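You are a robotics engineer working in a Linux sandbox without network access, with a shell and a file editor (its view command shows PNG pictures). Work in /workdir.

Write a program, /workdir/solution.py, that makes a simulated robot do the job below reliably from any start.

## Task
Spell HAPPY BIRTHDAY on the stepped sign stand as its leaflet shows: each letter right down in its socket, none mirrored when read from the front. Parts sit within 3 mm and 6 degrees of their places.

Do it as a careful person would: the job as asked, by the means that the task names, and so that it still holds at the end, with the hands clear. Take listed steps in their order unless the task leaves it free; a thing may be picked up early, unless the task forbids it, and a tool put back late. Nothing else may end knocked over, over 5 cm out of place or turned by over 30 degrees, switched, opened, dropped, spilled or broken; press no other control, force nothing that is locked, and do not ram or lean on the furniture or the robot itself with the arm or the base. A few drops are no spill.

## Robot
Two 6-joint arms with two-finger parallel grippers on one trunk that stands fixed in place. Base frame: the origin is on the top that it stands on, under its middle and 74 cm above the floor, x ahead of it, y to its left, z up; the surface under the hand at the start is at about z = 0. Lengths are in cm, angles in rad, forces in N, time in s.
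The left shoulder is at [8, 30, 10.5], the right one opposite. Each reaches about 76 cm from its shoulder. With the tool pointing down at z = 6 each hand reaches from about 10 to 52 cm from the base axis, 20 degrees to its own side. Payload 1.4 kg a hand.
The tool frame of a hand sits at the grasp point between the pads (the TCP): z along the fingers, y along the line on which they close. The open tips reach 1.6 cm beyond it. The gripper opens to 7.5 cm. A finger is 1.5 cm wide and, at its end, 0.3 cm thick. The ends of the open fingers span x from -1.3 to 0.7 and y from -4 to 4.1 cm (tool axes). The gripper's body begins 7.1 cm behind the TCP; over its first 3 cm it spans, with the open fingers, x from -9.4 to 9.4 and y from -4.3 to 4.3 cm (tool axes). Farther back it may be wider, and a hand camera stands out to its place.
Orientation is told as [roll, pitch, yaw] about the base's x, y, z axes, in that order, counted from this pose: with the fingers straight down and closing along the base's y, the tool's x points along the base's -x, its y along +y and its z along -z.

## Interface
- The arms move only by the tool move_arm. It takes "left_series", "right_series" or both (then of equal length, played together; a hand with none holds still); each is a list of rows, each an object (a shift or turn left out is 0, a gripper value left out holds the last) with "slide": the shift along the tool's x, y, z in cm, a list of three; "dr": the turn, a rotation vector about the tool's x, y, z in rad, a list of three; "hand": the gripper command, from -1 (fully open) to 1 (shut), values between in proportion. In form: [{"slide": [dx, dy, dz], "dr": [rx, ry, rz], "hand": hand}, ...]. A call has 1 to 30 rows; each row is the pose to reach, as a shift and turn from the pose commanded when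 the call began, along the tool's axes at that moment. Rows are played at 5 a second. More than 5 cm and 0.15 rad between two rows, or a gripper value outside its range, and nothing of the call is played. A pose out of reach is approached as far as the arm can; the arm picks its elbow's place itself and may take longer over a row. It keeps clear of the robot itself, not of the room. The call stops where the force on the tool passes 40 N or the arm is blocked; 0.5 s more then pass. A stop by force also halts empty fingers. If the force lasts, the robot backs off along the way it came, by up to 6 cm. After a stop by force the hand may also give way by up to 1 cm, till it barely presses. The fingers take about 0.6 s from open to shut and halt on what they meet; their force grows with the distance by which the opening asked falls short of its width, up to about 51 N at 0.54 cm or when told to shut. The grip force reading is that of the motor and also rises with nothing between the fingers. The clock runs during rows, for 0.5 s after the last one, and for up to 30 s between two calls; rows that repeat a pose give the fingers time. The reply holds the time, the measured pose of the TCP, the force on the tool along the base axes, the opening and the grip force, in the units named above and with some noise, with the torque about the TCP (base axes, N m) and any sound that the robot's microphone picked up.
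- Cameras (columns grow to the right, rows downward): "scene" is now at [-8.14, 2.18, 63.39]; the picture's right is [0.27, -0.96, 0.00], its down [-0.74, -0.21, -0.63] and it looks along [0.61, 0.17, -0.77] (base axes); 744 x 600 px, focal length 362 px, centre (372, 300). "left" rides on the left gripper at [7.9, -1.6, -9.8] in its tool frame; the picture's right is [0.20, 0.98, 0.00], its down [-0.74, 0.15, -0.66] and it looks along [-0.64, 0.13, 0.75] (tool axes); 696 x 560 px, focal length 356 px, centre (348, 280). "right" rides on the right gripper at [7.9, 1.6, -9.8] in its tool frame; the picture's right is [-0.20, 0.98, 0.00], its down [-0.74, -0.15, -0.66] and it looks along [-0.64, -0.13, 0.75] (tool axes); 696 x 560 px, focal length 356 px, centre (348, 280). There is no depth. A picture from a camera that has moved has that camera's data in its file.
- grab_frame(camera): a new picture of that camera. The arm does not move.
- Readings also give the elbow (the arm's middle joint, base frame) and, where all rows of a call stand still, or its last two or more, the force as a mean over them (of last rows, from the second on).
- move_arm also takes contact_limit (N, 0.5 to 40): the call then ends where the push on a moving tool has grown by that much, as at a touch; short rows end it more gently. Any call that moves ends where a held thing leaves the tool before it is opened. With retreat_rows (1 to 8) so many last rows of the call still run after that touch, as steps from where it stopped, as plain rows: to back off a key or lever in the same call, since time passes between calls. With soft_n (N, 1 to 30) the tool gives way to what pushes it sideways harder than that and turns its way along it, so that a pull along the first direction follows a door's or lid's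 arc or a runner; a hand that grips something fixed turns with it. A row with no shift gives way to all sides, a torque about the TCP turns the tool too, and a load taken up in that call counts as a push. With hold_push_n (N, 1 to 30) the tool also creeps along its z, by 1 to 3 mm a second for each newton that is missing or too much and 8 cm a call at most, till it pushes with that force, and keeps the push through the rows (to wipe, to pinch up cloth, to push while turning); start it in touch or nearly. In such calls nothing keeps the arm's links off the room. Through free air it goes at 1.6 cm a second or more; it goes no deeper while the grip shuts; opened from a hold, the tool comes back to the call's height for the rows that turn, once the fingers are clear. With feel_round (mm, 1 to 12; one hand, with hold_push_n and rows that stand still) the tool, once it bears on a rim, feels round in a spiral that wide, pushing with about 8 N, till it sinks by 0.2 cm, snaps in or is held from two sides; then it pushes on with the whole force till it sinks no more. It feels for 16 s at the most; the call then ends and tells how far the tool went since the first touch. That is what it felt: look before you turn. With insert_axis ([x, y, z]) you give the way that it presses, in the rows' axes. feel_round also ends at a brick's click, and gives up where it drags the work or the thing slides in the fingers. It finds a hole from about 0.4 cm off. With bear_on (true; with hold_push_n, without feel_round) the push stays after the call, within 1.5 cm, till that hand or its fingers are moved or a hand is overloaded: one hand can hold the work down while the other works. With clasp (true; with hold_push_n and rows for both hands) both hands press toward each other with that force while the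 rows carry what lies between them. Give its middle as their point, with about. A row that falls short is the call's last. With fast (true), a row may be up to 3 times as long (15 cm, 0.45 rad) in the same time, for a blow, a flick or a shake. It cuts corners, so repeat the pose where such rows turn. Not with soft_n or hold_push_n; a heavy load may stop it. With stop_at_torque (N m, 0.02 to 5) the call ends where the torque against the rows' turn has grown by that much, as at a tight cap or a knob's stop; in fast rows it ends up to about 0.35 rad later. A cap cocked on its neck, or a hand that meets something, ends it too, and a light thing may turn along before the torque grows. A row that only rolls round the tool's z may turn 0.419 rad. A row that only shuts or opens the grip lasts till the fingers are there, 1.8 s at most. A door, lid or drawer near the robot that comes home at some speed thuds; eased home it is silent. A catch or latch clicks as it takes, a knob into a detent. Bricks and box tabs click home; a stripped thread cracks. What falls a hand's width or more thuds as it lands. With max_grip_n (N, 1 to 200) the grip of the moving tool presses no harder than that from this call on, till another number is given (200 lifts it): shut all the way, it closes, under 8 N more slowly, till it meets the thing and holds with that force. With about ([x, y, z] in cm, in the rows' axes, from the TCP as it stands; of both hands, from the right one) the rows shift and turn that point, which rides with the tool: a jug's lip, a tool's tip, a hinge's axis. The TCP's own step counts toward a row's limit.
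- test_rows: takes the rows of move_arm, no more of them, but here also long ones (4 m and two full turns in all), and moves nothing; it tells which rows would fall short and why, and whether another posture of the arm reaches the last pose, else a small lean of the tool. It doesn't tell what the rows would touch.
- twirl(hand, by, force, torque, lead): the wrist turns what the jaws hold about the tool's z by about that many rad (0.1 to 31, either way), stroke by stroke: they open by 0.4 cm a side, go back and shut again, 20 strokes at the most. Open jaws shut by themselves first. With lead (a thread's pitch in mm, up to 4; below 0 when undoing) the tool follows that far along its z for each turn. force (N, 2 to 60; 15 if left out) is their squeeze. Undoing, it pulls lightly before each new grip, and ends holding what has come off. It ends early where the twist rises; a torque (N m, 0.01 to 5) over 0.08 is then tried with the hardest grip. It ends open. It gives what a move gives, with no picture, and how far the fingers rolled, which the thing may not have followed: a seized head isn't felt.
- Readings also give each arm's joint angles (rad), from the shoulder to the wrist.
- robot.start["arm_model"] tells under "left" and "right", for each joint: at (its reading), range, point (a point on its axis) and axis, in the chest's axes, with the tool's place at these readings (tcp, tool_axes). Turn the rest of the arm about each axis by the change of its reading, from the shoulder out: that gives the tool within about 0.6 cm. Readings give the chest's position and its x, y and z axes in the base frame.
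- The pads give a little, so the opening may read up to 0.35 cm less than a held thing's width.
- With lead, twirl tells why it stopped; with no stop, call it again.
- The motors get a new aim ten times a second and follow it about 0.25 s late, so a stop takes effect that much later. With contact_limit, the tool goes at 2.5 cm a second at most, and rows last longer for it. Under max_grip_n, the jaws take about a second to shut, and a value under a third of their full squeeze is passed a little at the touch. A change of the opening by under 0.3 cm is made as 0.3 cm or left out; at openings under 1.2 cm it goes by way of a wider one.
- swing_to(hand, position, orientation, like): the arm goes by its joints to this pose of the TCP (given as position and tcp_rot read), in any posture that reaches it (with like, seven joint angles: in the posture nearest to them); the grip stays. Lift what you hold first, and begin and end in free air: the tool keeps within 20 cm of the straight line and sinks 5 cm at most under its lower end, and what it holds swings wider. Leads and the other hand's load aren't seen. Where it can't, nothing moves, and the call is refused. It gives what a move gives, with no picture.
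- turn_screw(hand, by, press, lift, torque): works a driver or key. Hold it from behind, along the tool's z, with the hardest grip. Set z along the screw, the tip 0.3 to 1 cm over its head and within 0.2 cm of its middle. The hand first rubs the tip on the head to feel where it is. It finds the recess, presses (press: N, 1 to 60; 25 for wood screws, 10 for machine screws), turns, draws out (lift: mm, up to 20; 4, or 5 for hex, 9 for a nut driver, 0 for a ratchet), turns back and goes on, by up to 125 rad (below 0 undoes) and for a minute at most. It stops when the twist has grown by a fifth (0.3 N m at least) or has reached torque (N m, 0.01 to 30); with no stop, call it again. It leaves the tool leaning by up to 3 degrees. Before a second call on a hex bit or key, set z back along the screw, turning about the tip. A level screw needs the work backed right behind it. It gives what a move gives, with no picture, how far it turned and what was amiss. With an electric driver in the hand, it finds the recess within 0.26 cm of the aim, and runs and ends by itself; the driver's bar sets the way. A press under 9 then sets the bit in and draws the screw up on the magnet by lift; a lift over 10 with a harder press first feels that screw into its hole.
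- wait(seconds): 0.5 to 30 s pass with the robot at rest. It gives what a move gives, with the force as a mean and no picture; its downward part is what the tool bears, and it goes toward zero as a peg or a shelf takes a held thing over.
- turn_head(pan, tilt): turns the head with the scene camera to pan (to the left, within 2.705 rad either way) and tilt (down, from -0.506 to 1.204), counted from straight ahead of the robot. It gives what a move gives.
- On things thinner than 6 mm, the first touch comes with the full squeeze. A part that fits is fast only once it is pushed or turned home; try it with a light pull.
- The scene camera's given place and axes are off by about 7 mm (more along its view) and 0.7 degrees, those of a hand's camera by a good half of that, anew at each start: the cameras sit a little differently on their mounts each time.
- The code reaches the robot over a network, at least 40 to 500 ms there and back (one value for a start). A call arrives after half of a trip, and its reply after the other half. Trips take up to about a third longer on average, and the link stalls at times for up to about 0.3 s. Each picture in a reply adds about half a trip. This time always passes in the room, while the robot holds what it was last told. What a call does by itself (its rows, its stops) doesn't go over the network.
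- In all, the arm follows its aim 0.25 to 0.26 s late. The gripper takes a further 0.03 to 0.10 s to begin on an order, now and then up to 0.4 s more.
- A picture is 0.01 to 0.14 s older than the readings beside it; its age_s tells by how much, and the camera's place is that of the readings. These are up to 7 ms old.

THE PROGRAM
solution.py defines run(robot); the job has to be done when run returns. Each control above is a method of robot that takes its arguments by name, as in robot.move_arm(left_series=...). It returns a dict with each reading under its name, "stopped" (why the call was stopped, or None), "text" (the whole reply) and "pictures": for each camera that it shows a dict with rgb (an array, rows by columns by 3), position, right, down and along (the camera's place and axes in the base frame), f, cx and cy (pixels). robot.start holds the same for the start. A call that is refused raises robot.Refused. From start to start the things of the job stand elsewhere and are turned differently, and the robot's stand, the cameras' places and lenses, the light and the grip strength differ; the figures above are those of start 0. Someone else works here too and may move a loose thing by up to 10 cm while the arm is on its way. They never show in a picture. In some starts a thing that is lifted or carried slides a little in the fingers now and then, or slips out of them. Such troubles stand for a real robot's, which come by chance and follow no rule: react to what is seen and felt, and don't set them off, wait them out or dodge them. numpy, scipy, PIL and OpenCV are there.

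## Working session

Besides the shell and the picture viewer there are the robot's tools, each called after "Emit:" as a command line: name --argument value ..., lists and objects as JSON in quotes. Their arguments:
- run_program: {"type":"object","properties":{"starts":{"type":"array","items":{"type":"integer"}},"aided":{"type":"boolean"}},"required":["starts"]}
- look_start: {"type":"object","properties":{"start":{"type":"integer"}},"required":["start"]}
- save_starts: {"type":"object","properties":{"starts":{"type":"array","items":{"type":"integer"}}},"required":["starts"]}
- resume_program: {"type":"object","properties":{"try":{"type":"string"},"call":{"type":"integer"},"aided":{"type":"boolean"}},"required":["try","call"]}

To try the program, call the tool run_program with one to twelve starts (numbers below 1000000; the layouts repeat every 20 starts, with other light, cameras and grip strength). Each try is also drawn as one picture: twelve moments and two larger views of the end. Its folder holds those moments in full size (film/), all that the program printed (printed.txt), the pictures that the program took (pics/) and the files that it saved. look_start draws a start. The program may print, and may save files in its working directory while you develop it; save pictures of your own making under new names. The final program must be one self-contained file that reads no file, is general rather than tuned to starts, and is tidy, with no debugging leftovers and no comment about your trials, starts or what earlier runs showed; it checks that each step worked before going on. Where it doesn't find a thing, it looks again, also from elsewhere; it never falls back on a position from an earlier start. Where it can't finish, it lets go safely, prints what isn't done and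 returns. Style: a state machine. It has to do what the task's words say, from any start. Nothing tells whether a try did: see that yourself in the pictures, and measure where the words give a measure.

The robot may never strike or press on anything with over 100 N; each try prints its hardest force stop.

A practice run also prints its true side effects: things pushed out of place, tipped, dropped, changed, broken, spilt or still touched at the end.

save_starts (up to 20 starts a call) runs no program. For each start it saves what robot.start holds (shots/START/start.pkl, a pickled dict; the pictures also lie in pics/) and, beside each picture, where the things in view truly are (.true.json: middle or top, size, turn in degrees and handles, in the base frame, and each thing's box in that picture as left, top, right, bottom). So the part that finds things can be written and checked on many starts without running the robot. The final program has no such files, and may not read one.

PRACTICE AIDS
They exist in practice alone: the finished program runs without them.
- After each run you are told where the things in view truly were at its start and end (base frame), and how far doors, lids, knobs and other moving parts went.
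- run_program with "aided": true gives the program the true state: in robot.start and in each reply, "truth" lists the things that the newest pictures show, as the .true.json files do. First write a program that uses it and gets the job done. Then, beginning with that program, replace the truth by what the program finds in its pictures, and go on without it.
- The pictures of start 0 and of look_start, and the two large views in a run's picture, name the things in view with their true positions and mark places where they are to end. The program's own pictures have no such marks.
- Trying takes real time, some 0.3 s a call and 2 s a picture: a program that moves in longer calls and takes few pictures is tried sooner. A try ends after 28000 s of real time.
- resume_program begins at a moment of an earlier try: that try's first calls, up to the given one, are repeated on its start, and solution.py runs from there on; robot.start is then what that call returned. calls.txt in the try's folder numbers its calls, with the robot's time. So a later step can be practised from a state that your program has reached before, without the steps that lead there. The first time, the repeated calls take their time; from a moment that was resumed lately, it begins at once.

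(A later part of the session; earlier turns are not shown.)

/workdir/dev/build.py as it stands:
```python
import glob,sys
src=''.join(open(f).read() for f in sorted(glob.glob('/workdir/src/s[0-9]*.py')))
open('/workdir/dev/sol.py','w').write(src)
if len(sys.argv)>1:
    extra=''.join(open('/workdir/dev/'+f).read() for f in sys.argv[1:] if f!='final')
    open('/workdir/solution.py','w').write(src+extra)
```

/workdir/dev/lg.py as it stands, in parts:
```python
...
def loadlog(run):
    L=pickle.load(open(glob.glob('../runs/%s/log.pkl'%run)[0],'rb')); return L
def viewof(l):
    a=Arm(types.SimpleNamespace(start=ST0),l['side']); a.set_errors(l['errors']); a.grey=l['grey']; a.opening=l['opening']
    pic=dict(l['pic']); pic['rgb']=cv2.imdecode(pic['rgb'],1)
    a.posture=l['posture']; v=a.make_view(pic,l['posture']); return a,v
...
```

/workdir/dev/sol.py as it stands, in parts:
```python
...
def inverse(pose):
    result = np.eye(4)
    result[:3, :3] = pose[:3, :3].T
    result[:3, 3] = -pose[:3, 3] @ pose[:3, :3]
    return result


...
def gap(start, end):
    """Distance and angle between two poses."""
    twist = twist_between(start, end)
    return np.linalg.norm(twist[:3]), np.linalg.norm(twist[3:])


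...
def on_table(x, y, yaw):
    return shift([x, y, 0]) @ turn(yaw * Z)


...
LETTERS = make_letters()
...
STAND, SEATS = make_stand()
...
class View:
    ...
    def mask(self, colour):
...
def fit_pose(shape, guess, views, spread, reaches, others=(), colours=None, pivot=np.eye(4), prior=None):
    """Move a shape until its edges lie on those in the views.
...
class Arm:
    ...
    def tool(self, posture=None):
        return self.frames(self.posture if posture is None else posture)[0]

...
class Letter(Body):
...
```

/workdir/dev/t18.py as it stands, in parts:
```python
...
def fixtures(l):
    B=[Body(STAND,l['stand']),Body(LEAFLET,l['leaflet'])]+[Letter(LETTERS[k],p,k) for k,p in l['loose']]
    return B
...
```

```bash
cd /workdir; cat src/s7_planning.py
```

```text
# ---------------------------------------------------------------- planning

HEAD_POLE = Body(Shape([box([-12, -8, 0], [8, 8, 70])]), np.eye(4))
# The strips beside the work and behind it, in the stand's frame, are left to whatever else is kept there.
OUTSKIRTS = Shape([box([43, 9, 0], [90, 40, 28]), box([-90, 9, 0], [-46, 40, 28])])
LETTER_HEIGHT = HIGH + STROKE
LETTER_BALLS = np.array([(x, y, z, 0) for x in (-1.6, 0, 1.6) for y in (-1, 0, 1) for z in (0, 1)]
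                        + [(x, 0, z, 0.7) for x in (-0.8, 0.8) for z in (1.7, 3, 4.4)])
SIGHT_LINE = turn(0.4 * X)      # from a hand's camera to the middle of the picture above the fingers
PARKED = np.array([-1.0, -0.35, 0.95, 1.35, math.pi / 2, 0.0])
DETOUR = 2.0                    # cost of setting a letter down and taking it anew


@dataclass(eq=False)
class Grip:
    """A way of holding a letter."""
    hold: np.ndarray        # pose of the tool in the letter's frame
    width: float            # of the letter between the pads
    cost: float

    @property
    def wide(self):
        """Opening with which the fingers come down round the letter."""
        return round(self.width + 1.7, 1)

    @property
    def loose(self):
        """Opening with which they let it go."""
        return round(self.width + 1.0, 1)


def make_grip(height, yaw, lean, depth, width, cost):
    """The camera's side is lower by lean, and the letter's axis crosses the pads at that depth beyond the TCP."""
    hold = shift(height * Z) @ turn(yaw * Z) @ turn(-lean * Y) @ DOWN @ shift([0.3 - 0.3 * depth, 0, -depth])
    return Grip(hold, width, cost)


FACE_GRIPS = [make_grip(height, yaw, lean, 0, 2 * HALF_THICK, 0.3 * (height > 3.5) + 2.5 * (lean - 0.2) ** 2)
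              for height in (3.4, 3.9) for yaw in (0, math.pi) for lean in np.radians([-20, -10, 0, 10, 20, 28, 36])]
# By the ends of the foot, with the lowest corner of the pads just off the table.
FOOT_GRIPS = [make_grip(0.25 + 0.4 * math.cos(lean) + max(0.56 * math.sin(lean), -1.04 * math.sin(lean)), yaw, lean, 1.2,
                        2 * FOOT[0], 1.0 + 2.5 * (lean - 0.1) ** 2)
              for yaw in (-math.pi / 2, math.pi / 2) for lean in np.radians([-28, -14, 0, 14, 26, 36])]


@dataclass
class Station:
    """Poses of the tool from a letter, or its place, up to the gate in free air."""
    way: list
    cost: float

    @property
    def gate(self):
        return self.way[-1]


@dataclass
class Errand:
    """One letter taken by one arm to a seat, or to a spot on the table if seat is None."""
    letter: Letter
    arm: Arm
    grip: Grip
    target: np.ndarray      # pose of the letter in the stand's frame
    seat: int
    cost: float


class Room:
    """What is known to stand on the table, and where the arms can go among it."""

    def __init__(self, arms):
        self.arms = arms
        self.stand = Body(STAND, np.eye(4))
        self.leaflet = Body(LEAFLET, np.eye(4))
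        self.loose = []         # letters that are not in their sockets and not in a hand
        self.seated = {}        # the others, by the number of their seat
        self.failures = Counter()   # by arm and grip, since the last success
        self.random = np.random.default_rng(0)

    def set_stand(self, pose):
        pose = on_table(*pose[:2, 3], heading(pose))
        for letter in self.seated.values():
            letter.pose = pose @ inverse(self.stand.pose) @ letter.pose
        self.stand.pose = pose

    def seat(self, number):
        return self.stand.pose @ SEATS[number][1]

    def bodies(self, but=None):
        return [body for body in (self.stand, self.leaflet, *self.seated.values(), *self.loose) if body is not but]

    def missing(self):
        kinds = [kind for number, (kind, _) in enumerate(SEATS) if number not in self.seated]
        for letter in self.loose:
            if letter.kind in kinds:
                kinds.remove(letter.kind)
        return kinds

    def clearance(self, arm, postures, opening, hold=None, but=None, floor=0.0):
        """Free space round the arm, and round a letter held in that way, for each posture."""
        tools, points = arm.frames(np.reshape(postures, (-1, 6)))
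        balls = hand_balls(arm.side, round(opening, 1))
        if hold is not None:
            balls = np.vstack([balls, np.column_stack([place(inverse(hold), LETTER_BALLS[:, :3]), LETTER_BALLS[:, 3]])])
        links, link_radii = link_balls(points)
        hand = np.einsum('nij,kj->nki', tools[:, :3, :3], balls[:, :3]) + tools[:, None, :3, 3]
        centres, radii = np.concatenate([hand, links], 1), np.concatenate([balls[:, 3], link_radii])
        free = centres[..., 2] - radii
        free[:, :len(balls)] -= floor
        obstacles = [(HEAD_POLE, 0), (Body(OUTSKIRTS, self.stand.pose), 0)]
        obstacles += [(body, 1.2 if body is self.leaflet else 0.007 * getattr(body, 'range', 0)) for body in self.bodies(but)]
        for body, doubt in obstacles:
            near = np.linalg.norm(centres - body.middle, axis=2) - radii < body.shape.radius + 6
            if near.any():
                free[near] = np.minimum(free[near], body.distance(centres[near]) - radii[near.nonzero()[1]] - doubt)
        least = free.min(1)
        trunk = np.concatenate([links[:, :5], points[:, :1] * [1, 1, 0.4]], 1)
        least = np.minimum(least, (np.linalg.norm(hand[:, :, None] - trunk[:, None], axis=3).min(2) - balls[:, 3]).min(1) - 5.5)
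        for other in self.arms:
            if other is not arm:
                tool, joints = other.frames(other.posture if floor else PARKED)
                theirs = np.vstack([link_balls(joints)[0], place(tool, np.array([[0, 0, -2], [-7, 0, -8], [7, 0, -10], [-4, 0, -12]]))])
                apart = np.linalg.norm(centres[:, :, None] - theirs, axis=3) - np.minimum(5.5 + 0.5 * np.arange(len(theirs)), 8)
                least = np.minimum(least, (apart.min(2) - radii).min(1))
        return least

    def station(self, arm, pose, grip, opening, but=None, least=0.08):
        """The way between free air and a letter at that pose, held by that grip; None if there is none."""
        way = arm.way_up(pose @ grip.hold)
        if len(way) < 4:
            return None
        postures = np.array([arm.aim(tool) for tool in way])
        if abs(np.diff(postures, axis=0)).max() > 0.5:
            return None
        tight = min(self.clearance(arm, postures[:-1], width, but=but).min() for width in (grip.width, opening))
        if tight < least or self.clearance(arm, postures[-1], opening, grip.hold, but)[0] < least + 0.4:
            return None
        faults = (2 * (0.7 - tight), 3 * (0.25 - leeway(postures[0])), 5 * (BEND + 0.6 - postures[1, 2]),
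                  gap(way[0], way[-1])[1], 10 * gap(pose @ grip.hold, way[1])[1], len(RISES) - len(way), self.failures[arm, grip])
        return Station(way, np.maximum(faults, 0).sum())

    def pickups(self, letter, grips):
        """Each arm and grip by which a letter can be taken where it is, cheapest first."""
        stations = [(arm, grip, self.station(arm, letter.pose, grip, grip.wide, letter))
                    for arm, grip in itertools.product(self.arms, grips)]
        return sorted(((arm, grip, grip.cost + station.cost) for arm, grip, station in stations if station),
                      key=lambda each: each[2])

    def deliveries(self, letter, number):
        """Each way of putting a letter into a seat, wherever it comes from."""
        errands = []
        for arm, grip, target in itertools.product(self.arms, FACE_GRIPS, likenesses(letter.kind, SEATS[number][1])):
            station = self.station(arm, self.stand.pose @ target, grip, grip.loose, letter)
            if station:
                hidden = number - 1 in self.seated and SEATS[number - 1][1][2, 3] == target[2, 3] and (target @ grip.hold)[0, 0] < 0
                errands.append(Errand(letter, arm, grip, target, number, grip.cost + 1.5 * station.cost + 0.4 * hidden))
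        return sorted(errands, key=lambda errand: errand.cost)

    def spots(self, letter, rests, count):
        """Poses on free parts of the table, in the stand's frame, in which a letter could be left."""
        others = np.array([other.middle[:2] for other in self.loose if other is not letter] + [[6, 30], [6, -30], [0, 0]])
        spacing = np.append(np.full(len(others) - 3, 7.0), [15, 15, 15])
        for _ in range(count):
            x, y, yaw = self.random.uniform([-34, -25, 0], [34, 4, 2 * math.pi])
            spot = on_table(x, y, yaw) @ rests[self.random.integers(len(rests))]
            middle = place(self.stand.pose @ spot, letter.shape.middle)
            if (y < -11 or abs(x) > 23) and (np.linalg.norm(others - middle[:2], axis=1) > spacing).all():
                yield spot

    def relay(self, letter, pickups, rests, onward=None, least=0.08):
        """An errand to a spot on the table; onward tells the cost of going on from a pose, or None if it can't."""
        errands = []
        for spot in self.spots(letter, rests, 600):
            pose = self.stand.pose @ spot
            stations = ((arm, grip, cost, self.station(arm, pose, grip, grip.loose, letter, least)) for arm, grip, cost in pickups[:12])
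            arm, grip, cost, station = next((each for each in stations if each[3]), [None] * 4)
            further = station and (onward(pose) if onward else 0.0)
            if further is not None:
                errands.append(Errand(letter, arm, grip, spot, None, cost + station.cost + further))
            if len(errands) == 8:
                break
        return min(errands, key=lambda errand: errand.cost, default=None)

    def plan(self, letter, number):
        """The first errand on a letter's way to its seat, or None."""
        def onward(pose):
            for errand in deliveries[:16]:
                station = self.station(errand.arm, pose, errand.grip, errand.grip.wide, letter, least=0.6)
                if station:
                    return errand.cost + station.cost
            return None

        deliveries = self.deliveries(letter, number)
        if not deliveries:
            return None
        pickups = self.pickups(letter, FACE_GRIPS + FOOT_GRIPS)
        errands = [replace(errand, cost=errand.cost + cost - grip.cost)
                   for errand in deliveries for arm, grip, cost in pickups if errand.arm is arm and errand.grip is grip]
        best = min(errands, key=lambda errand: errand.cost, default=None)
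        if best is None or best.cost > deliveries[0].cost + DETOUR:
            relay = self.relay(letter, pickups, [np.eye(4)], onward)
            if relay and (best is None or relay.cost + DETOUR < best.cost):
                return replace(relay, cost=relay.cost + DETOUR)
        return best

    def route(self, arm, goal, opening, hold=None):
        """Postures to sweep through, on a way to the goal that keeps clear of everything and above the letters."""
        start = arm.command
        ends = arm.frames(np.array([start, goal]))[0][:, :3, 3]
        room = self.clearance(arm, [start, goal], opening, hold, floor=LETTER_HEIGHT)

        def is_free(way, wanted):
            for first, second in zip(way, way[1:]):
                postures = np.linspace(first, second, int(abs(second - first).max() / 0.035) + 3)
                away = np.linalg.norm(arm.frames(postures)[0][:, None, :3, 3] - ends, axis=2)
                needed = np.minimum(wanted, (room - 0.1 + 0.15 * np.maximum(away - 1, 0)).min(1))
                if (self.clearance(arm, postures, opening, hold, floor=LETTER_HEIGHT) < needed).any():
                    return False
            return True

        lifts = [np.array([0, -back, fold, 0, 0, 0]) for back, fold in ((0.12, 0), (0.25, 0), (0.4, 0.15), (0.7, 0.3))]
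        detours = [[]] + [[(start + goal) / 2 + 1.3 * lift] for lift in lifts[:2]]
        detours += [[start + first, goal + second] for first, second in itertools.product(lifts, repeat=2)]
        for _ in range(120):
            parts = np.sort(self.random.random(2))
            detours.append([start + part * (goal - start) + self.random.normal([0, -0.35, 0, 0, 0, 0], 0.3) for part in parts])
        for wanted in (2.0, 1.0):
            for detour in detours:
                detour = [np.clip(via, LOWEST + 0.1, HIGHEST - 0.1) for via in detour]
                if is_free([start, *detour, goal], wanted):
                    return [*detour, goal]
        raise Halted('no free way')

    def viewpoints(self, arm, target, distances, least=3.0, slants=(0.3, 0.6, 0.9)):
        """Postures, with that much free space round the arm, in which its camera looks at the target."""
        postures, back = [], inverse(arm.mount @ SIGHT_LINE)
        for bearing, slant, roll in itertools.product(np.arange(12) * math.pi / 6, slants, np.arange(8) * math.pi / 4):
            sight = shift(target) @ turn(bearing * Z) @ turn((math.pi - slant) * X) @ turn(roll * Z)
            postures += [arm.aim(sight @ shift(-distance * Z) @ back, 0.12) for distance in distances]
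        postures = np.array([posture for posture in postures if posture is not None]).reshape(-1, 6)
        if len(postures):
            postures = postures[arm.frames(postures)[0][:, 2, 3] > 6 + least]
        return postures[self.clearance(arm, postures, FULL_OPENING) > least] if len(postures) else postures
```

```bash
cd /workdir; cat src/s8_job.py
```

```text
# ---------------------------------------------------------------- the job

SUNK = 0.25         # a letter that stands less high than this over its seat is in its socket
PRESS = 1.0         # how far below the seat the soft arm is sent, to press a letter home
PATIENCE = 30       # errands and setbacks allowed for each letter
# Places round the stand, in its frame, at which the hands look for letters.
SEARCH_SPOTS = ((-28, -12), (-30, 4), (-14, -22), (28, -12), (30, 6), (0, -16), (14, -22), (-38, -20), (-40, -4),
                (40, -8), (0, 0), (-14, 8), (14, 8), (0, -30), (30, -26), (-28, -30), (-34, 16), (34, 18))


class Job:
    """The state machine. Each state is a method that returns the next state, or None at the end."""

    def __init__(self, robot):
        self.robot = robot
        self.arms = [Arm(robot, side) for side in SIDES]
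        self.room = Room(self.arms)
        self.head_grey = table_colour([robot.start['pictures']['scene']], np.s_[250:500:4, 150:600:4])
        self.head_error = np.eye(4)
        self.hints = []             # kind and place of what may be a letter
        self.search_due = True
        self.errand = None
        self.held = None            # the grip, as measured, while a letter is in the hand
        self.patience, self.record = PATIENCE, 0

    def run(self):
        state = self.prepare
        while state:
            try:
                state = state()
            except Halted as trouble:
                note('halted in', state.__name__, trouble)
                self.setback()
                state = self.recover
            if self.patience <= 0 and state:
                state = self.give_up

    # ------------------------------------------------------------ moving and looking

    def setback(self):
        self.patience -= 2
        if self.errand:
            self.room.failures[self.errand.arm, self.errand.grip] += 1

    def holds(self, arm):
        return self.held is not None and self.errand.arm is arm

    def travel(self, arm, posture, opening=None):
        """Bring an arm to a posture through free air, with the other one out of the way."""
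        self.park(*(other for other in self.arms if other is not arm))
        self.follow(arm, posture, opening)

    def park(self, *arms):
        for arm in arms:
            if abs(arm.posture - PARKED).max() > 0.1:
                self.follow(arm, PARKED)

    def follow(self, arm, posture, opening=None):
        if not arm.in_step:
            arm.get_in_step()
        for via in self.room.route(arm, posture, max(opening or 0, arm.opening), self.held.hold if self.holds(arm) else None):
            arm.sweep(via, opening)

    def look_from_head(self):
        picture = self.robot.grab_frame(camera='scene')['pictures']['scene']
        pose = from_axes([picture['right'], picture['down'], picture['along']], picture['position'])
        return View(picture, self.head_grey, pose @ self.head_error, [body for arm in self.arms for body in arm.bodies()])

    def look_at(self, target, distances, rate, **options):
        """Take a picture of a point from the place that is rated lowest; None if there is no such place."""
        choices = []
        for arm in self.arms:
            for posture in self.room.viewpoints(arm, target, distances, **options):
                eye = arm.camera(posture)[:3, 3]
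                if all(body.cast(eye, target[None])[0] > 1 - 3 / np.linalg.norm(target - eye) for body in self.room.bodies()):
                    choices.append((0.15 * np.linalg.norm(posture - arm.posture) + rate(unit(eye - target)), arm, posture))
        for _, arm, posture in sorted(choices, key=lambda choice: choice[0])[:3]:
            try:
                self.travel(arm, posture, FULL_OPENING)
            except Halted:
                continue
            return arm.look()
        return None

    def look_at_hold(self, lifted=True):
        """Take a picture with the hand that holds a letter, and measure how it holds it."""
        arm, letter = self.errand.arm, self.errand.letter
        view = arm.look()
        hold = find_hold(view, letter, arm.tool(), self.held.hold, self.room.bodies(), lifted)
        self.held = replace(self.held, hold=hold)
        letter.pose = arm.tool() @ inverse(hold)
        view.screens.append(letter)
        return view

    def stand_in(self, view, number):
        """The pose of the stand by a picture from close above one of its sockets."""
        room = self.room
        return fit_pose(STAND, room.stand.pose, [view], [0.3, 0.3, 0.3, 0.004, 0.004, 0.01], (8, 6, 4, 4),
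                        room.bodies(but=room.stand), pivot=SEATS[number][1]).pose

    def observe(self, view):
        """Bring the list of loose letters up to date with a picture. Returns those that it shows."""
        room, shown, doubted = self.room, [], []
        for letter in list(room.loose):
            others = room.bodies(but=letter)
            if in_sight(view, letter, others):
                again = find_again(view, letter, others)
                if again.quality > FAIR:
                    letter.update(again)
                    shown.append(letter)
                elif again.quality > POOR or again.range > 85:
                    doubted.append(letter)
                else:
                    note('gone', letter.kind, letter.middle, again.quality, again.range)
                    room.loose.remove(letter)
                    self.search_due = True
        known = [body for body in room.bodies() + view.screens if isinstance(body, Letter) and body not in doubted]
        for kind, pixels in colour_patches(view, known, [room.stand, room.leaflet]):
            others = [body for body in room.bodies() if body not in doubted]
            letter = match_letter(view, kind, pixels, others, [np.eye(4)])
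            stands = letter.quality > GOOD and room.stand.distance(place(letter.pose, LETTER_BALLS[:, :3])).min() > -0.3
            if stands and letter.quality < 0.95 and letter.range < 45:
                stands = letter.quality > match_letter(view, kind, pixels, others, LYING[kind]).quality - 0.03
            if stands:
                note('new', kind, letter.middle, letter.upright, letter.quality, letter.range)
                room.loose = [other for other in room.loose if np.linalg.norm(other.middle - letter.middle) > 2] + [letter]
                shown.append(letter)
            else:
                self.hints.append((kind, letter.middle))
        return shown

    def look_at_seat(self, view, number):
        """The letter that was put in a seat as a picture shows it, and whether it is right down and reads right."""
        room = self.room
        letter = room.seated[number]
        seat, others = self.stand_in(view, number) @ inverse(room.stand.pose) @ letter.pose, room.bodies(but=letter)
        tries = [judge(view, letter.kind, shift(rise * Z) @ seat @ turn(yaw * Z), others, (0.08, 0.08, 0.4, 0.03, 0.03, 0.03))
                 for rise, yaw in ((0, 0), (0.7, 0), (0, math.pi * (letter.kind in ONE_WAY)))]
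        seen = max(tries, key=lambda each: each.quality)
        error = twist_between(seat, seen.pose)
        note('  seat', number, letter.kind, [round(float(t.quality), 2) for t in tries], error)
        return seen, seen.quality > FAIR and error[2] < SUNK and np.linalg.norm(error[3:]) < 0.1

    def face_seats(self, numbers):
        """Look at seats from the front; a letter that is not as it should be counts as loose again."""
        room, unseen = self.room, list(numbers)
        while unseen:
            view = self.look_at(room.seated[unseen[0]].middle, (22, 26, 30), lambda way: 3 * way @ room.stand.pose[:3, 1], slants=(0.7, 0.9, 1.1))
            if view is None:
                raise Halted('the sign cannot be seen from the front')
            shown = [number for number in unseen if in_sight(view, room.seated[number], room.bodies(room.seated[number]), 0.8)
                     and np.linalg.norm(room.seated[number].middle - room.seated[unseen[0]].middle) < 11]
            for number in shown or unseen[:1]:
                unseen.remove(number)
                seen, right = self.look_at_seat(view, number)
                if not right:
                    del room.seated[number]
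                    self.hints.append((seen.kind, seen.middle))
                    if seen.quality > FAIR:
                        seen.lead = 2 * SURE
                        room.loose.append(seen)

    def next_seat(self):
        return next((number for number in range(len(SEATS)) if number not in self.room.seated), None)

    # ------------------------------------------------------------ states

    def prepare(self):
        """Draw both arms back, and find the stand and its leaflet from the head."""
        for arm in self.arms:
            arm.get_in_step()
            arm.sweep(np.append(arm.posture[0], PARKED[1:]), FULL_OPENING)
            arm.sweep(PARKED)
        view = self.look_from_head()
        fit = find_stand(view)
        self.room.set_stand(fit.pose)
        self.room.leaflet.pose = find_leaflet([view], self.room.stand.pose)
        return self.calibrate

    def calibrate(self):
        """Look at the stand with each hand from many sides, to learn where the hands truly are."""
        room, shots = self.room, []
        for arm in self.arms:
            postures = np.vstack([room.viewpoints(arm, place(room.stand.pose, np.array([aside, 0, 4])), (26, 34), 5)
                                  for aside in (-5, 5)])
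            chosen = [postures[np.linalg.norm(postures - np.median(postures, axis=0), axis=1).argmin()]]
            while len(chosen) < 8:
                chosen.append(postures[np.linalg.norm(postures[:, None] - chosen, axis=2).min(1).argmax()])
            while chosen:
                posture = chosen.pop(int(np.linalg.norm(chosen - arm.posture, axis=1).argmin()))
                try:
                    self.travel(arm, posture)
                except Halted:
                    continue
                shots.append((arm, *arm.shoot()))
            arm.grey = table_colour([picture for each, picture, _ in shots if each is arm])
        self.park(*self.arms)
        for search in (True, False):
            sightings = []
            for arm, picture, posture in shots:
                view = arm.make_view(picture, posture)
                fit = sight_stand(view, room.stand.pose, search=search)
                if fit:
                    sightings.append(Sighting(arm, posture, view, fit))
            stand, misfits = calibrate(sightings, room.stand.pose)
            if misfits.max() > 3:
                sightings = [each for each, misfit in zip(sightings, misfits) if misfit <= 3]
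                stand, misfits = calibrate(sightings, stand)
            room.set_stand(stand)
        note('calibration', len(shots), len(sightings), misfits.max())
        head = self.look_from_head()
        pose = room.stand.pose @ inverse(find_stand(head).pose) @ head.pose
        self.head_error, head.pose = self.head_error @ inverse(head.pose) @ pose, pose
        room.leaflet.pose = find_leaflet([head], room.stand.pose)
        for arm, picture, posture in shots:
            self.observe(arm.make_view(picture, posture))
        return self.search

    def search(self):
        """Look for the letters that are not accounted for: from the head, at likely places, then all round."""
        room, tried = self.room, []
        if room.missing():
            self.park(*self.arms)
            self.observe(self.look_from_head())
        spots = [place(room.stand.pose, np.array([x, y, 2.5])) for x, y in SEARCH_SPOTS]
        while room.missing() and spots:
            self.hints = [(kind, point) for kind, point in self.hints if kind in room.missing()
                          and sum(np.linalg.norm(point - other) < 5 for other in tried) < 3]
            point, distances = (self.hints.pop()[1], (22, 28)) if self.hints else (spots.pop(0), (34,))
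            side = unit(room.random.normal(size=3) * [1, 1, 0])
            view = self.look_at(point, distances, lambda way: -0.3 * way @ side)
            tried.append(point)
            if view:
                self.observe(view)
        note('search', room.missing(), len(room.loose), len(tried))
        self.hints, self.search_due = [], False
        return self.choose

    def choose(self):
        """Plan for the next letter in the leaflet's order."""
        room, number = self.room, self.next_seat()
        self.errand = None
        self.patience -= 1
        if number is None:
            return self.review
        if number > self.record:
            self.patience, self.record = PATIENCE, number
            room.failures.clear()
        letters = [letter for letter in room.loose if letter.kind == SEATS[number][0]]
        if self.search_due or not letters:
            self.patience -= 0 if self.search_due else 10
            return self.search
        errands = [errand for errand in (room.plan(letter, number) for letter in letters) if errand]
        if not errands:
            raise Halted('no way to bring the letter to its seat')
        self.errand = min(errands, key=lambda errand: errand.cost)
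        letter = self.errand.letter
        note('errand', number, letter.kind, self.errand.arm.side, (FACE_GRIPS + FOOT_GRIPS).index(self.errand.grip), self.errand.seat, self.errand.cost, letter.lead)
        return self.inspect if letter.kind in ONE_WAY and letter.lead < SURE else self.pick

    def inspect(self):
        """Look a letter in the face, to tell its front from its back."""
        letter = self.errand.letter
        view = self.look_at(letter.middle, (20, 26), lambda way: -2 * abs(way @ letter.pose[:3, 1]))
        if view:
            self.observe(view)
        letter.lead += SURE / 2
        return self.choose

    def pick(self):
        """Take the letter, if it still is where it was seen."""
        room, errand = self.room, self.errand
        arm, letter, grip = errand.arm, errand.letter, errand.grip
        planned = letter.pose
        self.travel(arm, arm.aim(arm.way_up(planned @ grip.hold)[-1]), grip.wide)
        if letter not in self.observe(arm.look()):
            note('pick: not shown')
            room.loose = [other for other in room.loose if other is not letter]
            self.hints.append((letter.kind, letter.middle))
            self.search_due = True
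            return self.choose
        station = room.station(arm, letter.pose, grip, grip.wide, letter, least=-0.05)
        if not station or max(np.divide(gap(planned, letter.pose), (1.5, 0.2))) > 1:
            note('pick: changed', bool(station), gap(planned, letter.pose))
            return self.choose
        arm.glide(*station.way[:3:-1], step=1.3)
        arm.settle(station.way[3], 0.25)
        arm.glide(*station.way[2:0:-1], step=1.3)
        arm.settle(station.way[0], 0.15)
        arm.set_opening(0, 5)
        room.loose.remove(letter)
        if not 0.6 * grip.width < arm.opening < grip.width + 0.4:
            raise Halted('the fingers missed the letter')
        along_pads = twist_between(grip.hold, inverse(letter.pose) @ arm.tool()) * [1, 0, 1, 0, 1, 0]
        self.held = replace(grip, hold=grip.hold @ from_twist(along_pads))
        self.look_at_hold(lifted=False)
        arm.rise()
        return self.carry

    def carry(self):
        """Bring the letter to the gate above its place, and see that the place is as expected."""
        room, errand = self.room, self.errand
        arm, least = errand.arm, -0.5 if errand.seat is None else -0.1
        for _ in range(3):
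            station = room.station(arm, room.stand.pose @ errand.target, self.held, self.held.loose, least=least)
            if not station:
                break
            if max(np.divide(gap(arm.tool(), station.gate), (1.5, 0.15))) > 1:
                self.travel(arm, arm.aim(station.gate))
            view = self.look_at_hold()
            self.observe(view)
            station = room.station(arm, room.stand.pose @ errand.target, self.held, self.held.loose, least=least)
            if station and max(np.divide(gap(arm.tool(), station.gate), (1.5, 0.15))) < 1:
                arm.glide(*station.way[:1:-1], step=1.3)
                arm.settle(station.way[1], 0.2)
                return self.set_down if errand.seat is None else self.insert
        return self.divert

    def divert(self):
        """Find a spot on the table for a letter that cannot go where it was meant to."""
        self.setback()
        errand = self.room.relay(self.errand.letter, [(self.errand.arm, self.held, 0)], [np.eye(4)], least=-0.4)
        note('divert', bool(errand))
        if errand is None:
            raise Halted('no spot for the letter')
        self.errand = errand
        return self.carry

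    def insert(self):
        """Line the letter up with its socket by sight and press it in; feel for the socket if it doesn't sink."""
        errand = self.errand
        arm = errand.arm

        def height():
            return (inverse(seat) @ arm.tool() @ inverse(self.held.hold))[2, 3]

        def over(rise):
            tool = arm.ease(shift(rise * Z) @ seat @ self.held.hold, 0.08, about=3.4)
            if tool is None:
                raise Halted('the seat is out of reach')
            return tool

        seat = self.stand_in(self.look_at_hold(), errand.seat) @ errand.target
        arm.settle(over(SOCKET[2] + 0.35), 0.07)
        before = twist_between(seat, arm.tool() @ inverse(self.held.hold))
        if gap(arm.tool(), over(SOCKET[2] + 0.35))[0] < 0.35:
            arm.glide(over(-PRESS), step=0.2)
            note('  push', before, twist_between(seat, arm.tool() @ inverse(self.held.hold)))
            if height() > 0:
                arm.relax()
                arm.feel_in()
                note('  felt', twist_between(seat, arm.tool() @ inverse(self.held.hold)))
            SEEN(self, seat)
            if height() < SUNK - 0.05:
                return self.let_go
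        note('  FAILED', before)
        arm.rise()
        self.setback()
        return self.carry if self.room.failures[arm, errand.grip] < 2 else self.divert

    def set_down(self):
        """Lower the letter until it stands on the table."""
        arm = self.errand.arm
        self.look_at_hold()
        tool = self.room.stand.pose @ self.errand.target @ self.held.hold
        arm.glide(shift(-0.45 * Z) @ tool, step=0.25)
        return self.let_go

    def let_go(self):
        """Open the fingers, draw them off upward, and see how the letter stands."""
        room, errand = self.room, self.errand
        arm, letter = errand.arm, errand.letter
        arm.relax()
        arm.set_opening(self.held.loose, 4)
        self.held = None
        letter.pose, letter.range = room.stand.pose @ errand.target, 20.0
        if errand.seat is None:
            room.loose.append(letter)
        else:
            room.seated[errand.seat] = letter
        arm.rise()
        view = arm.look()
        self.observe(view)
        if errand.seat is not None and not self.look_at_seat(view, errand.seat)[1]:
            self.face_seats([errand.seat])
        return self.choose

    def recover(self):
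        """After a move that failed: get the hand free, and see whether it still holds its letter."""
        room, errand = self.room, self.errand
        if errand:
            arm = errand.arm
            if self.held and arm.opening < 0.6 * self.held.width:
                self.held = None
            if not self.held and errand.letter not in room.bodies():
                self.hints.append((errand.letter.kind, arm.tool()[:3, 3] * [1, 1, 0] + 1.5 * Z))
                self.search_due = True
            if room.clearance(arm, arm.posture, arm.opening, self.held and self.held.hold, floor=LETTER_HEIGHT)[0] < 0.3:
                if not self.held:
                    arm.set_opening(max(arm.opening, errand.grip.loose))
                arm.rise()
        return self.carry if self.held else self.choose

    def review(self):
        """Read the sign from the front: each letter down in its socket, and the right way round."""
        room = self.room
        self.face_seats(sorted(room.seated, key=lambda number: abs(abs(SEATS[number][1][0, 3]) - 7)))
        return self.finish if self.next_seat() is None else self.choose

    def finish(self):
        self.park(*self.arms)
        print('HAPPY BIRTHDAY stands on the sign.')
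        return None

    def give_up(self):
        print('not done')
        return None


def note(*words):
    pass
```

```bash
cd /workdir; ls; ls runs | tail -30; ls dev; cat dev/lg.py; cat dev/t14.py; cat dev/t17.py; cat dev/t18.py; cat dev/exp7.py
```

```text
dev
pics
runs
shots
solution.py
src
start0
view
002_start1
003_start0
004_start1
005_start8
007_start10
007_start15
007_start3
008_start9
009_start9
010_start3
011_start3
012_start3
013_start2
013_start3
013_start4
013_start5
014_start12
014_start14
014_start16
014_start17
014_start6
014_start7
015_start14
016_start14
016_start4
016_start7
D.pkl
ba.py
ba2.py
ba3.py
build.py
cal.pkl
col.py
col2.py
dbg.py
det.py
err.py
exp1.py
exp2.py
exp3.py
exp4.py
exp5.py
exp6.py
exp7.py
exp_base.py
gl.py
gl2.py
gl3.py
items.pkl
kin.py
lf.py
lf2.py
lg.py
main.py
mine.py
off.py
poses.pkl
poses.py
sight.pkl
sol.py
standfit.py
t1.py
t10.py
t11.py
t12.py
t13.py
t14.py
t15.py
t16.py
t17.py
t18.py
t19.py
t2.py
t20.py
t21.py
t22.py
t23.py
t3.py
t4.py
t5.py
t6.py
t7.py
t8.py
t9.py
util.py
import pickle,glob,types,sys
from sol import *
import sol
from off import draw,crop,tpose
np.set_printoptions(precision=3,suppress=True,linewidth=200)
ST0=pickle.load(open('../shots/0/start.pkl','rb'))
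def loadlog(run):
    L=pickle.load(open(glob.glob('../runs/%s/log.pkl'%run)[0],'rb')); return L
def viewof(l):
    a=Arm(types.SimpleNamespace(start=ST0),l['side']); a.set_errors(l['errors']); a.grey=l['grey']; a.opening=l['opening']
    pic=dict(l['pic']); pic['rgb']=cv2.imdecode(pic['rgb'],1)
    a.posture=l['posture']; v=a.make_view(pic,l['posture']); return a,v
def wire(im,view,body,col=(255,255,0),k=3):
    for s in body.shape.solids:
        if hasattr(s,'corners'):
            p=view.project(place(body.pose,s.corners)); h=cv2.convexHull(((p+0.5)*k).astype(np.int32)); cv2.polylines(im,[h],True,col,1,cv2.LINE_AA)
def resid(l,v,S,pose,held,roi=(140,0,490,300),k=4,reach=5):
    im=cv2.imdecode(l['pic']['rgb'],1)[:,:,::-1]; x0,y0,x1,y1=roi
    c=cv2.resize(im[y0:y1,x0:x1],None,fx=k,fy=k,interpolation=cv2.INTER_CUBIC)
    P,uv,n,_=v.find_edges(Body(S,pose),held,reach,None); e=v.edge_errors(pose,np.eye(4),P,uv,n)[0]
    for q,ee,nn in zip(v.project(place(pose,P)),e,n):
        p=((q+0.5)-[x0,y0])*k-0.5; cv2.circle(c,tuple((p*16).astype(int)),20,(0,0,255),-1,cv2.LINE_AA,4); cv2.line(c,tuple((p*16).astype(int)),tuple(((p-ee*nn*20)*16).astype(int)),(255,0,0),1,cv2.LINE_AA,4)
    return c
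from t13 import *
import time
for s in range(20):
    arms,room=setup(s); out=[]; t0=time.time()
    for n,(kind,seat) in enumerate(SEATS):
        if not any(l.kind==kind for l in room.loose): room.seated[n]=Letter(LETTERS[kind],room.seat(n),kind,1,1,0); out.append(kind+'?'); continue
        for k in range(3):
            E=[e for e in (room.plan(l,n) for l in room.loose if l.kind==kind) if e]
            if not E: out.append(kind+'!!!'); break
            e=min(E,key=lambda e:e.cost); e.letter.pose=room.stand.pose@e.target
            if e.seat is None: out.append('~'+e.arm.side[0]); continue
            room.loose.remove(e.letter); room.seated[n]=e.letter; e.letter.range=0; out.append('%s%s%.1f'%(kind,e.arm.side[0],e.cost)); break
    print(s,' '.join(out),round(time.time()-t0))
from lg import *
def align(L):
    """true -> my frame, from the letters as estimated at the first pick"""
    l=[l for l in L if l['state']=='pick'][0]; T={}
    for m in L:
        if m['n']>l['n']: break
        for t in m['truth'] or []: T[(t['name'],tuple(t['centre']))]=t
    A=[];B=[]
    for k,p in l['loose']:
        c=[t['centre'] for t in T.values() if t['name']=='capital %s sign letter'%k.lower()]
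        c=min(c,key=lambda c:np.linalg.norm(np.array(c[:2])-p[:2,3]),default=None)
        if c and np.linalg.norm(np.array(c[:2])-p[:2,3])<3: A.append(c[:2]); B.append(p[:2,3])
    for t in T.values():
        if t['name']=='birthday sign stand': A+=[t['centre'][:2]]*5; B+=[l['stand'][:2,3]]*5
    A,B=np.array(A),np.array(B)
    r=least_squares(lambda x:(place(on_table(*x),np.insert(A,2,0,1))[:,:2]-B).ravel(),[0,0,0],loss='soft_l1',f_scale=0.1)
    return on_table(*r.x)
def truth_of(l,kind,near,W):
    T=[dict(t,c=place(W,np.array(t['centre']))) for t in l['truth'] if t['name']=='capital %s sign letter'%kind.lower()]
    return min(T,key=lambda t:np.linalg.norm(t['c']-near),default=None)
if __name__=='__main__':
  for run in sys.argv[1:]:
    L=loadlog(run); W=align(L); print(run,W[:2,3],heading(W))
    for l in L:
        if l['state']=='pick' and l['errand']:
            a,v=viewof(l); kind,side,h0,target,seat,pose=l['errand']; t=truth_of(l,kind,pose[:3,3],W)
            if t is None: continue
            ref=place(inverse(a.tool()),t['c']); out=[]
        elif l['hold'] is not None:
            a,v=viewof(l); t=truth_of(l,kind,a.tool()[:3,3],W)
            if t is None: print(l['n'],kind,'no truth'); continue
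            now=place(inverse(a.tool()),t['c'])
            d=(now-ref)[:3]; est=place(inverse(l['hold']),np.array([0,0,2.526]))-now
            if np.linalg.norm(d[::2])>0.3 or np.linalg.norm(est[::2])>0.3: print(l['n'],l['state'],kind,'slid',d.round(2),'est before',est.round(2),t['tilt'])
from t17 import *
def fixtures(l):
    B=[Body(STAND,l['stand']),Body(LEAFLET,l['leaflet'])]+[Letter(LETTERS[k],p,k) for k,p in l['loose']]
    return B
def tile(l,v,pose,kind,k=3,roi=(260,120,440,380)):
    im=cv2.imdecode(l['pic']['rgb'],1)[:,:,::-1]; x0,y0,x1,y1=roi
    c=cv2.resize(im[y0:y1,x0:x1],None,fx=k,fy=k,interpolation=cv2.INTER_CUBIC)
    m=cv2.resize(v.mask(kind)[y0:y1,x0:x1],None,fx=k,fy=k,interpolation=cv2.INTER_NEAREST)
    cv2.drawContours(c,cv2.findContours(m,cv2.RETR_LIST,cv2.CHAIN_APPROX_NONE)[0],-1,(255,255,0),1)
    b=Body(LETTERS[kind],pose)
    for col,rim in b.shape.rims.items():
        P=place(pose,rim.edges(place(inverse(pose),v.eye))[0]); P=P[v.shows(P,[b])]
        for q in v.project(P): cv2.circle(c,tuple((((q+0.5)-[x0,y0])*k*16-8).astype(int)),20,(0,255,0),-1,cv2.LINE_AA,4)
    return c
if __name__=='__main__':
  T=[]
  for run,n in (('013_start2',391),('013_start4',230),('013_start2',357)):
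    L=loadlog(run); l=[l for l in L if l['n']==n][0]; a,v=viewof(l); kind=l['errand'][0]
    T.append(tile(l,v,a.tool()@inverse(l['hold']),kind,k=3,roi=(270,130,430,380)))
  cv2.imwrite('../view/a.png',np.hstack(T))

def stir(radius, yaw, rock, depth=-0.9, top=0.85, period=7):
    out = []
    for i in range(28):
        a = 2 * math.pi * i / period; amp = min(1, (i + 1) / 2, (27 - i) / 6)
        z = top + (depth - top) * min(1, i / 22)
        out.append(shift([radius * amp * math.cos(a), radius * amp * math.sin(a), z]) @ turn([-rock * amp * math.sin(a), rock * amp * math.cos(a), yaw * amp * math.sin(1.5 * a)]))
    return out + out[-1:] * 2
STRATEGIES = {'plain': stir(0, 0, 0), 'r3': stir(0.3, 0, 0), 'r5': stir(0.5, 0, 0), 'yaw': stir(0, 0.08, 0), 'r4yaw': stir(0.4, 0.06, 0), 'rock': stir(0, 0, 0.05), 'r4light': stir(0.4, 0.0, 0, -0.3)}
class Exp(Job):
    def insert(self):
        errand = self.errand; arm = errand.arm
        if errand.seat not in (0, 1): return None
        seat = self.stand_in(self.look_at_hold(), errand.seat) @ errand.target; h = self.held.hold
        rel = lambda: twist_between(seat, arm.tool() @ inverse(h))
        note('axes', seat[:2, 1], arm.side, arm.posture)
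        for name, way in STRATEGIES.items():
            res = []
            for dx, dy in ((0, 0), (0.22, 0), (0, 0.22), (-0.22, 0), (0, -0.22), (0.17, 0.17), (-0.17, -0.17)):
                aim = seat @ shift([dx, dy, 0])
                try:
                    arm.settle(aim @ shift(1.15 * Z) @ h, 0.07, rounds=3)
                    arm.play([np.clip(arm.aim(aim @ each @ h, 0.004) + arm.trim, LOWEST + 0.002, HIGHEST - 0.002) for each in way])
                    res.append(rel())
                    arm.glide(seat @ shift(1.8 * Z) @ h, step=0.7)
                except Exception as e:
                    note('trouble', repr(e)); arm.get_in_step()
            res = np.array(res); note(name, int((res[:, 2] < 0.22).sum()), res[:, 2].round(2), 'seated at', res[res[:, 2] < 0.22][:, :2].mean(0))
        self.patience = 30
        return Job.insert(self)
def run(robot):
    debug_run(robot, Exp)
```

View /workdir/start0/pics/000_scene.png

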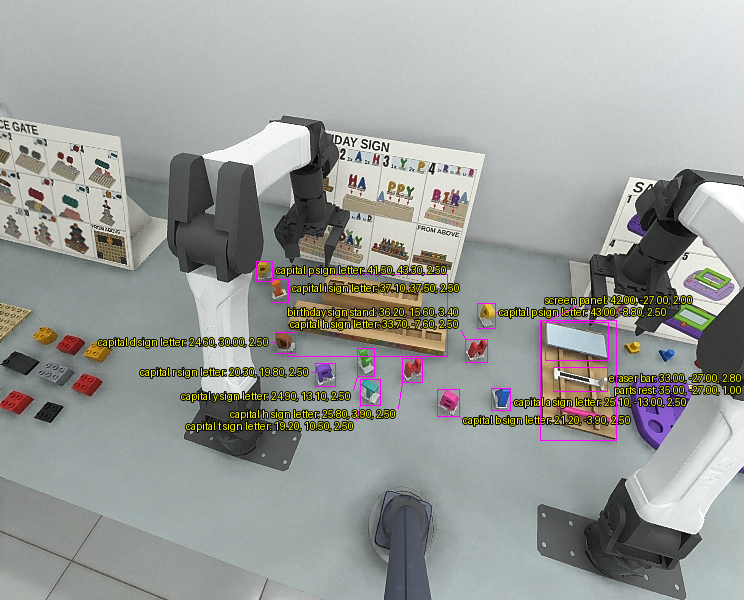

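```bash
cd /workdir/dev; cat t13.py; cat > t24.py <<'E'
from t18 import *
import collections
R=collections.defaultdict(list)
for run in sys.argv[1:]:
    L=loadlog(run)
    for l in L:
        if l['state'] in('calibrate','prepare'): continue
        a,v=viewof(l); others=fixtures(l)[1:]+[Letter(LETTERS[SEATS[n][0]],l['stand']@SEATS[n][1],SEATS[n][0]) for n in l['seated']]
        if l['hold'] is not None: v.screens.append(Letter(LETTERS[l['errand'][0]],a.tool()@inverse(l['hold'])))
        row=[]
        for d in ((0,0,0),(1.5,0,0),(0,1.5,0),(4,0,0),(2,2,0.1)):
            P=l['stand']@on_table(*d)
            f=fit_pose(STAND,P,[v],[0.3,0.3,0.3,0.004,0.004,0.01],(8,6,4,4),others)
            row+=[f.sought,f.share]
            if d==(0,0,0): g=gap(P,f.pose)[0]
        R[l['state']].append(row+[g])
for k,r in R.items():
    r=np.array(r); r=r[r[:,0]>60]
    print(k,len(r)); 
    if len(r): print(np.percentile(r,[0,5,50,95,100],axis=0).round(2))
E
python build.py; time python t24.py 014_start12 014_start16 014_start6 014_start7
```

```text
from lg import *
import json
def layout(s):
    T={}
    for f in glob.glob('../shots/%d/pics/*.true.json'%s):
        d=json.load(open(f)); d=d if isinstance(d,list) else d.get('things',d)
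        for t in d: T[(t['name'],tuple(t['centre']))]=t
    return list(T.values())
def setup(s):
    arms=[Arm(types.SimpleNamespace(start=ST0),h) for h in SIDES]; room=Room(arms)
    for a in arms: a.posture=a.command=PARKED
    for t in layout(s):
        if t['name']=='birthday sign stand': room.set_stand(tpose(t)); room.leaflet.pose=room.stand.pose@shift(9.2*Y)
        if t['name'].endswith('sign letter'):
            k=t['name'].split()[1].upper(); room.loose.append(Letter(LETTERS[k],tpose(t),k,1,1,20))
    p=pickle.load(open('../shots/%d/start.pkl'%s,'rb'))['pictures']['scene']; v=View(p,table_colour([p],np.s_[250:500:4,150:600:4]),from_axes([p['right'],p['down'],p['along']],p['position']))
    v.pose=room.stand.pose@inverse(find_stand(v).pose)@v.pose; room.leaflet.pose=find_leaflet([v],room.stand.pose)
    tr=[t for t in layout(s) if t['name']=='birthday sign leaflet']
    if tr: room.leaflet.pose=tpose(tr[0])@shift(-9.65*Y)
    return arms,room
if __name__=='__main__':
  for s in range(20):
    arms,room=setup(s); out=[]
    for n,(kind,seat) in enumerate(SEATS):
        best={}
        for a in arms:
            for hold,c in HOLDS:
                tool=room.seat(n)@hold
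                if a.aim(tool,0.06) is None or min(room.clearance(a,a.aim(tool),w)[0] for w in (THICKNESS,2.3))<0.1: continue
                r=0
                while r<7 and a.aim(shift((r+.5)*Z)@tool,0.04) is not None: r+=.5
                best[a.side[0]]=max(best.get(a.side[0],0),r)
        out.append('/'.join('%s'%best.get(k,'-') for k in 'lr'))
        room.seated[n]=Letter(LETTERS[kind],room.seat(n),kind,1,1,0)
    print(s,room.stand.pose[:2,3],len(room.loose),' '.join(out).replace('.0',''))
pick 35
[[ 62.     0.2   66.     0.06  72.     0.06  57.     0.21  82.     0.02   0.05]
 [ 94.4    0.3  110.8    0.14  85.2    0.1  112.4    0.24  93.4    0.03   0.08]
 [271.     0.77 263.     0.45 262.     0.31 282.     0.64 269.     0.07   0.17]
 [448.1    0.94 457.5    0.6  447.8    0.69 452.5    0.89 440.2    0.28   0.39]
 [458.     0.96 463.     0.68 504.     0.75 487.     0.93 520.     0.37   0.66]]
carry 56
[[ 76.     0.16  80.     0.05  27.     0.07  65.     0.12  35.     0.03   0.04]
 [141.25   0.18 116.75   0.06 138.5    0.09 106.75   0.15 113.25   0.03   0.06]
 [348.5    0.75 361.     0.44 335.5    0.15 378.5    0.65 329.     0.06   0.15]
 [406.     0.92 410.5    0.57 369.5    0.39 416.25   0.87 373.75   0.14   0.33]
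 [413.     0.99 413.     0.6  402.     0.58 439.     0.92 388.     0.23   0.56]]
insert 72
[[ 98.     0.18  68.     0.05  99.     0.07  48.     0.14  83.     0.01   0.05]
 [118.3    0.19 104.3    0.06 107.55   0.08  98.5    0.18  89.55   0.03   0.09]
 [310.     0.74 308.5    0.42 307.5    0.16 323.     0.64 267.     0.05   0.23]
 [364.45   0.9  359.45   0.65 343.25   0.3  367.9    0.88 320.45   0.09   0.35]
 [396.     0.91 396.     0.68 357.     0.34 396.     0.92 346.     0.11   0.52]]
let_go 29
[[ 65.     0.18  57.     0.07  18.     0.    42.     0.18  16.     0.02   0.07]
 [136.2    0.23 118.8    0.1  130.4    0.08  96.4    0.2  108.8    0.03   0.08]
 [294.     0.76 263.     0.44 316.     0.17 288.     0.61 323.     0.07   0.19]
 [443.2    0.88 449.6    0.52 441.4    0.55 467.4    0.89 444.8    0.14   0.46]
 [489.     0.94 483.     0.55 468.     0.63 511.     0.9  473.     0.2    0.53]]
set_down 5
[[142.     0.4  148.     0.17 151.     0.19 142.     0.26 146.     0.06   0.09]
 [144.6    0.46 156.4    0.22 151.6    0.24 153.6    0.33 155.2    0.07   0.1 ]
 [199.     0.81 196.     0.47 191.     0.49 227.     0.73 198.     0.16   0.16]
 [235.2    0.9  236.6    0.56 239.     0.64 250.4    0.86 248.6    0.26   0.25]
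 [242.     0.9  239.     0.57 245.     0.66 255.     0.87 249.     0.28   0.26]]
search 72
[[ 62.     0.12  38.     0.07  44.     0.05  28.     0.04  33.     0.     0.07]
 [ 81.6    0.31  80.55   0.18  86.35   0.09  78.2    0.22  48.3    0.03   0.1 ]
 [331.5    0.61 321.5    0.39 317.     0.22 316.5    0.48 302.5    0.07   0.2 ]
 [523.95   0.94 515.15   0.53 497.     0.51 516.8    0.8  482.6    0.2    0.42]
 [541.     0.98 559.     0.59 556.     0.76 577.     0.96 566.     0.33   0.74]]
real	0m30.155s
user	0m29.831s
sys	0m0.572s
```

```bash
cd /workdir/dev; cat > t25.py <<'E'
from t18 import *
T=[]
for run in sys.argv[1:]:
    L=loadlog(run); R=[]
    for l in L:
        if l['state']!='insert': continue
        a,v=viewof(l); others=fixtures(l)[1:]+[Letter(LETTERS[SEATS[n][0]],l['stand']@SEATS[n][1],SEATS[n][0]) for n in l['seated']]
        if l['hold'] is not None: v.screens.append(Letter(LETTERS[l['errand'][0]],a.tool()@inverse(l['hold'])))
        f=fit_pose(STAND,l['stand'],[v],[0.3,0.3,0.3,0.004,0.004,0.01],(8,6,4,4),others)
        R.append((f.share,l['side'][0],l['n'],l,v))
    print(run,[(round(r[0],2),r[1],r[2]) for r in R[::2]])
    _,_,n,l,v=min(R,key=lambda r:r[0])
    im=cv2.imdecode(l['pic']['rgb'],1)[:,:,::-1].copy()
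    cv2.drawContours(im,cv2.findContours(v.mask('wood'),cv2.RETR_LIST,cv2.CHAIN_APPROX_NONE)[0],-1,(255,255,0),1)
    T.append(im); print(l['grey'])
while len(T)%3: T.append(T[0]*0)
cv2.imwrite('../view/a.png',np.vstack([np.hstack(T[i:i+3]) for i in range(0,len(T),3)]))
E
python t25.py 014_start12 014_start16 014_start6 014_start7 014_start14 014_start17
```

```text
014_start12 [(0.9, 'l', 64), (0.22, 'l', 98), (0.25, 'l', 114), (0.9, 'l', 149), (0.18, 'l', 181), (0.27, 'l', 197), (0.3, 'l', 234), (0.23, 'l', 267), (0.18, 'l', 281), (0.21, 'l', 317), (0.22, 'l', 337), (0.21, 'l', 370), (0.21, 'l', 423), (0.24, 'l', 517)]
[166. 171. 166.]
014_start16 [(0.84, 'l', 62), (0.77, 'l', 279), (0.81, 'l', 332), (0.76, 'l', 386), (0.76, 'l', 437)]
[156. 159. 155.]
014_start6 [(0.76, 'l', 62), (0.78, 'l', 90), (0.74, 'l', 236), (0.76, 'l', 286), (0.72, 'l', 336), (0.75, 'l', 387)]
[146. 153. 152.]
014_start7 [(0.8, 'l', 61), (0.75, 'l', 74), (0.74, 'l', 103), (0.73, 'l', 131), (0.75, 'l', 188), (0.78, 'l', 224), (0.68, 'l', 255), (0.9, 'l', 283), (0.91, 'l', 300), (0.88, 'l', 329), (0.88, 'l', 346)]
[149. 155. 150.]
014_start14 [(0.84, 'l', 63), (0.73, 'l', 207), (0.71, 'l', 258), (0.69, 'l', 307), (0.83, 'l', 357)]
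[161. 164. 158.]
014_start17 [(0.85, 'l', 64), (0.75, 'l', 91), (0.78, 'l', 197), (0.74, 'l', 247), (0.73, 'l', 300), (0.73, 'l', 353)]
[130. 142. 140.]
```

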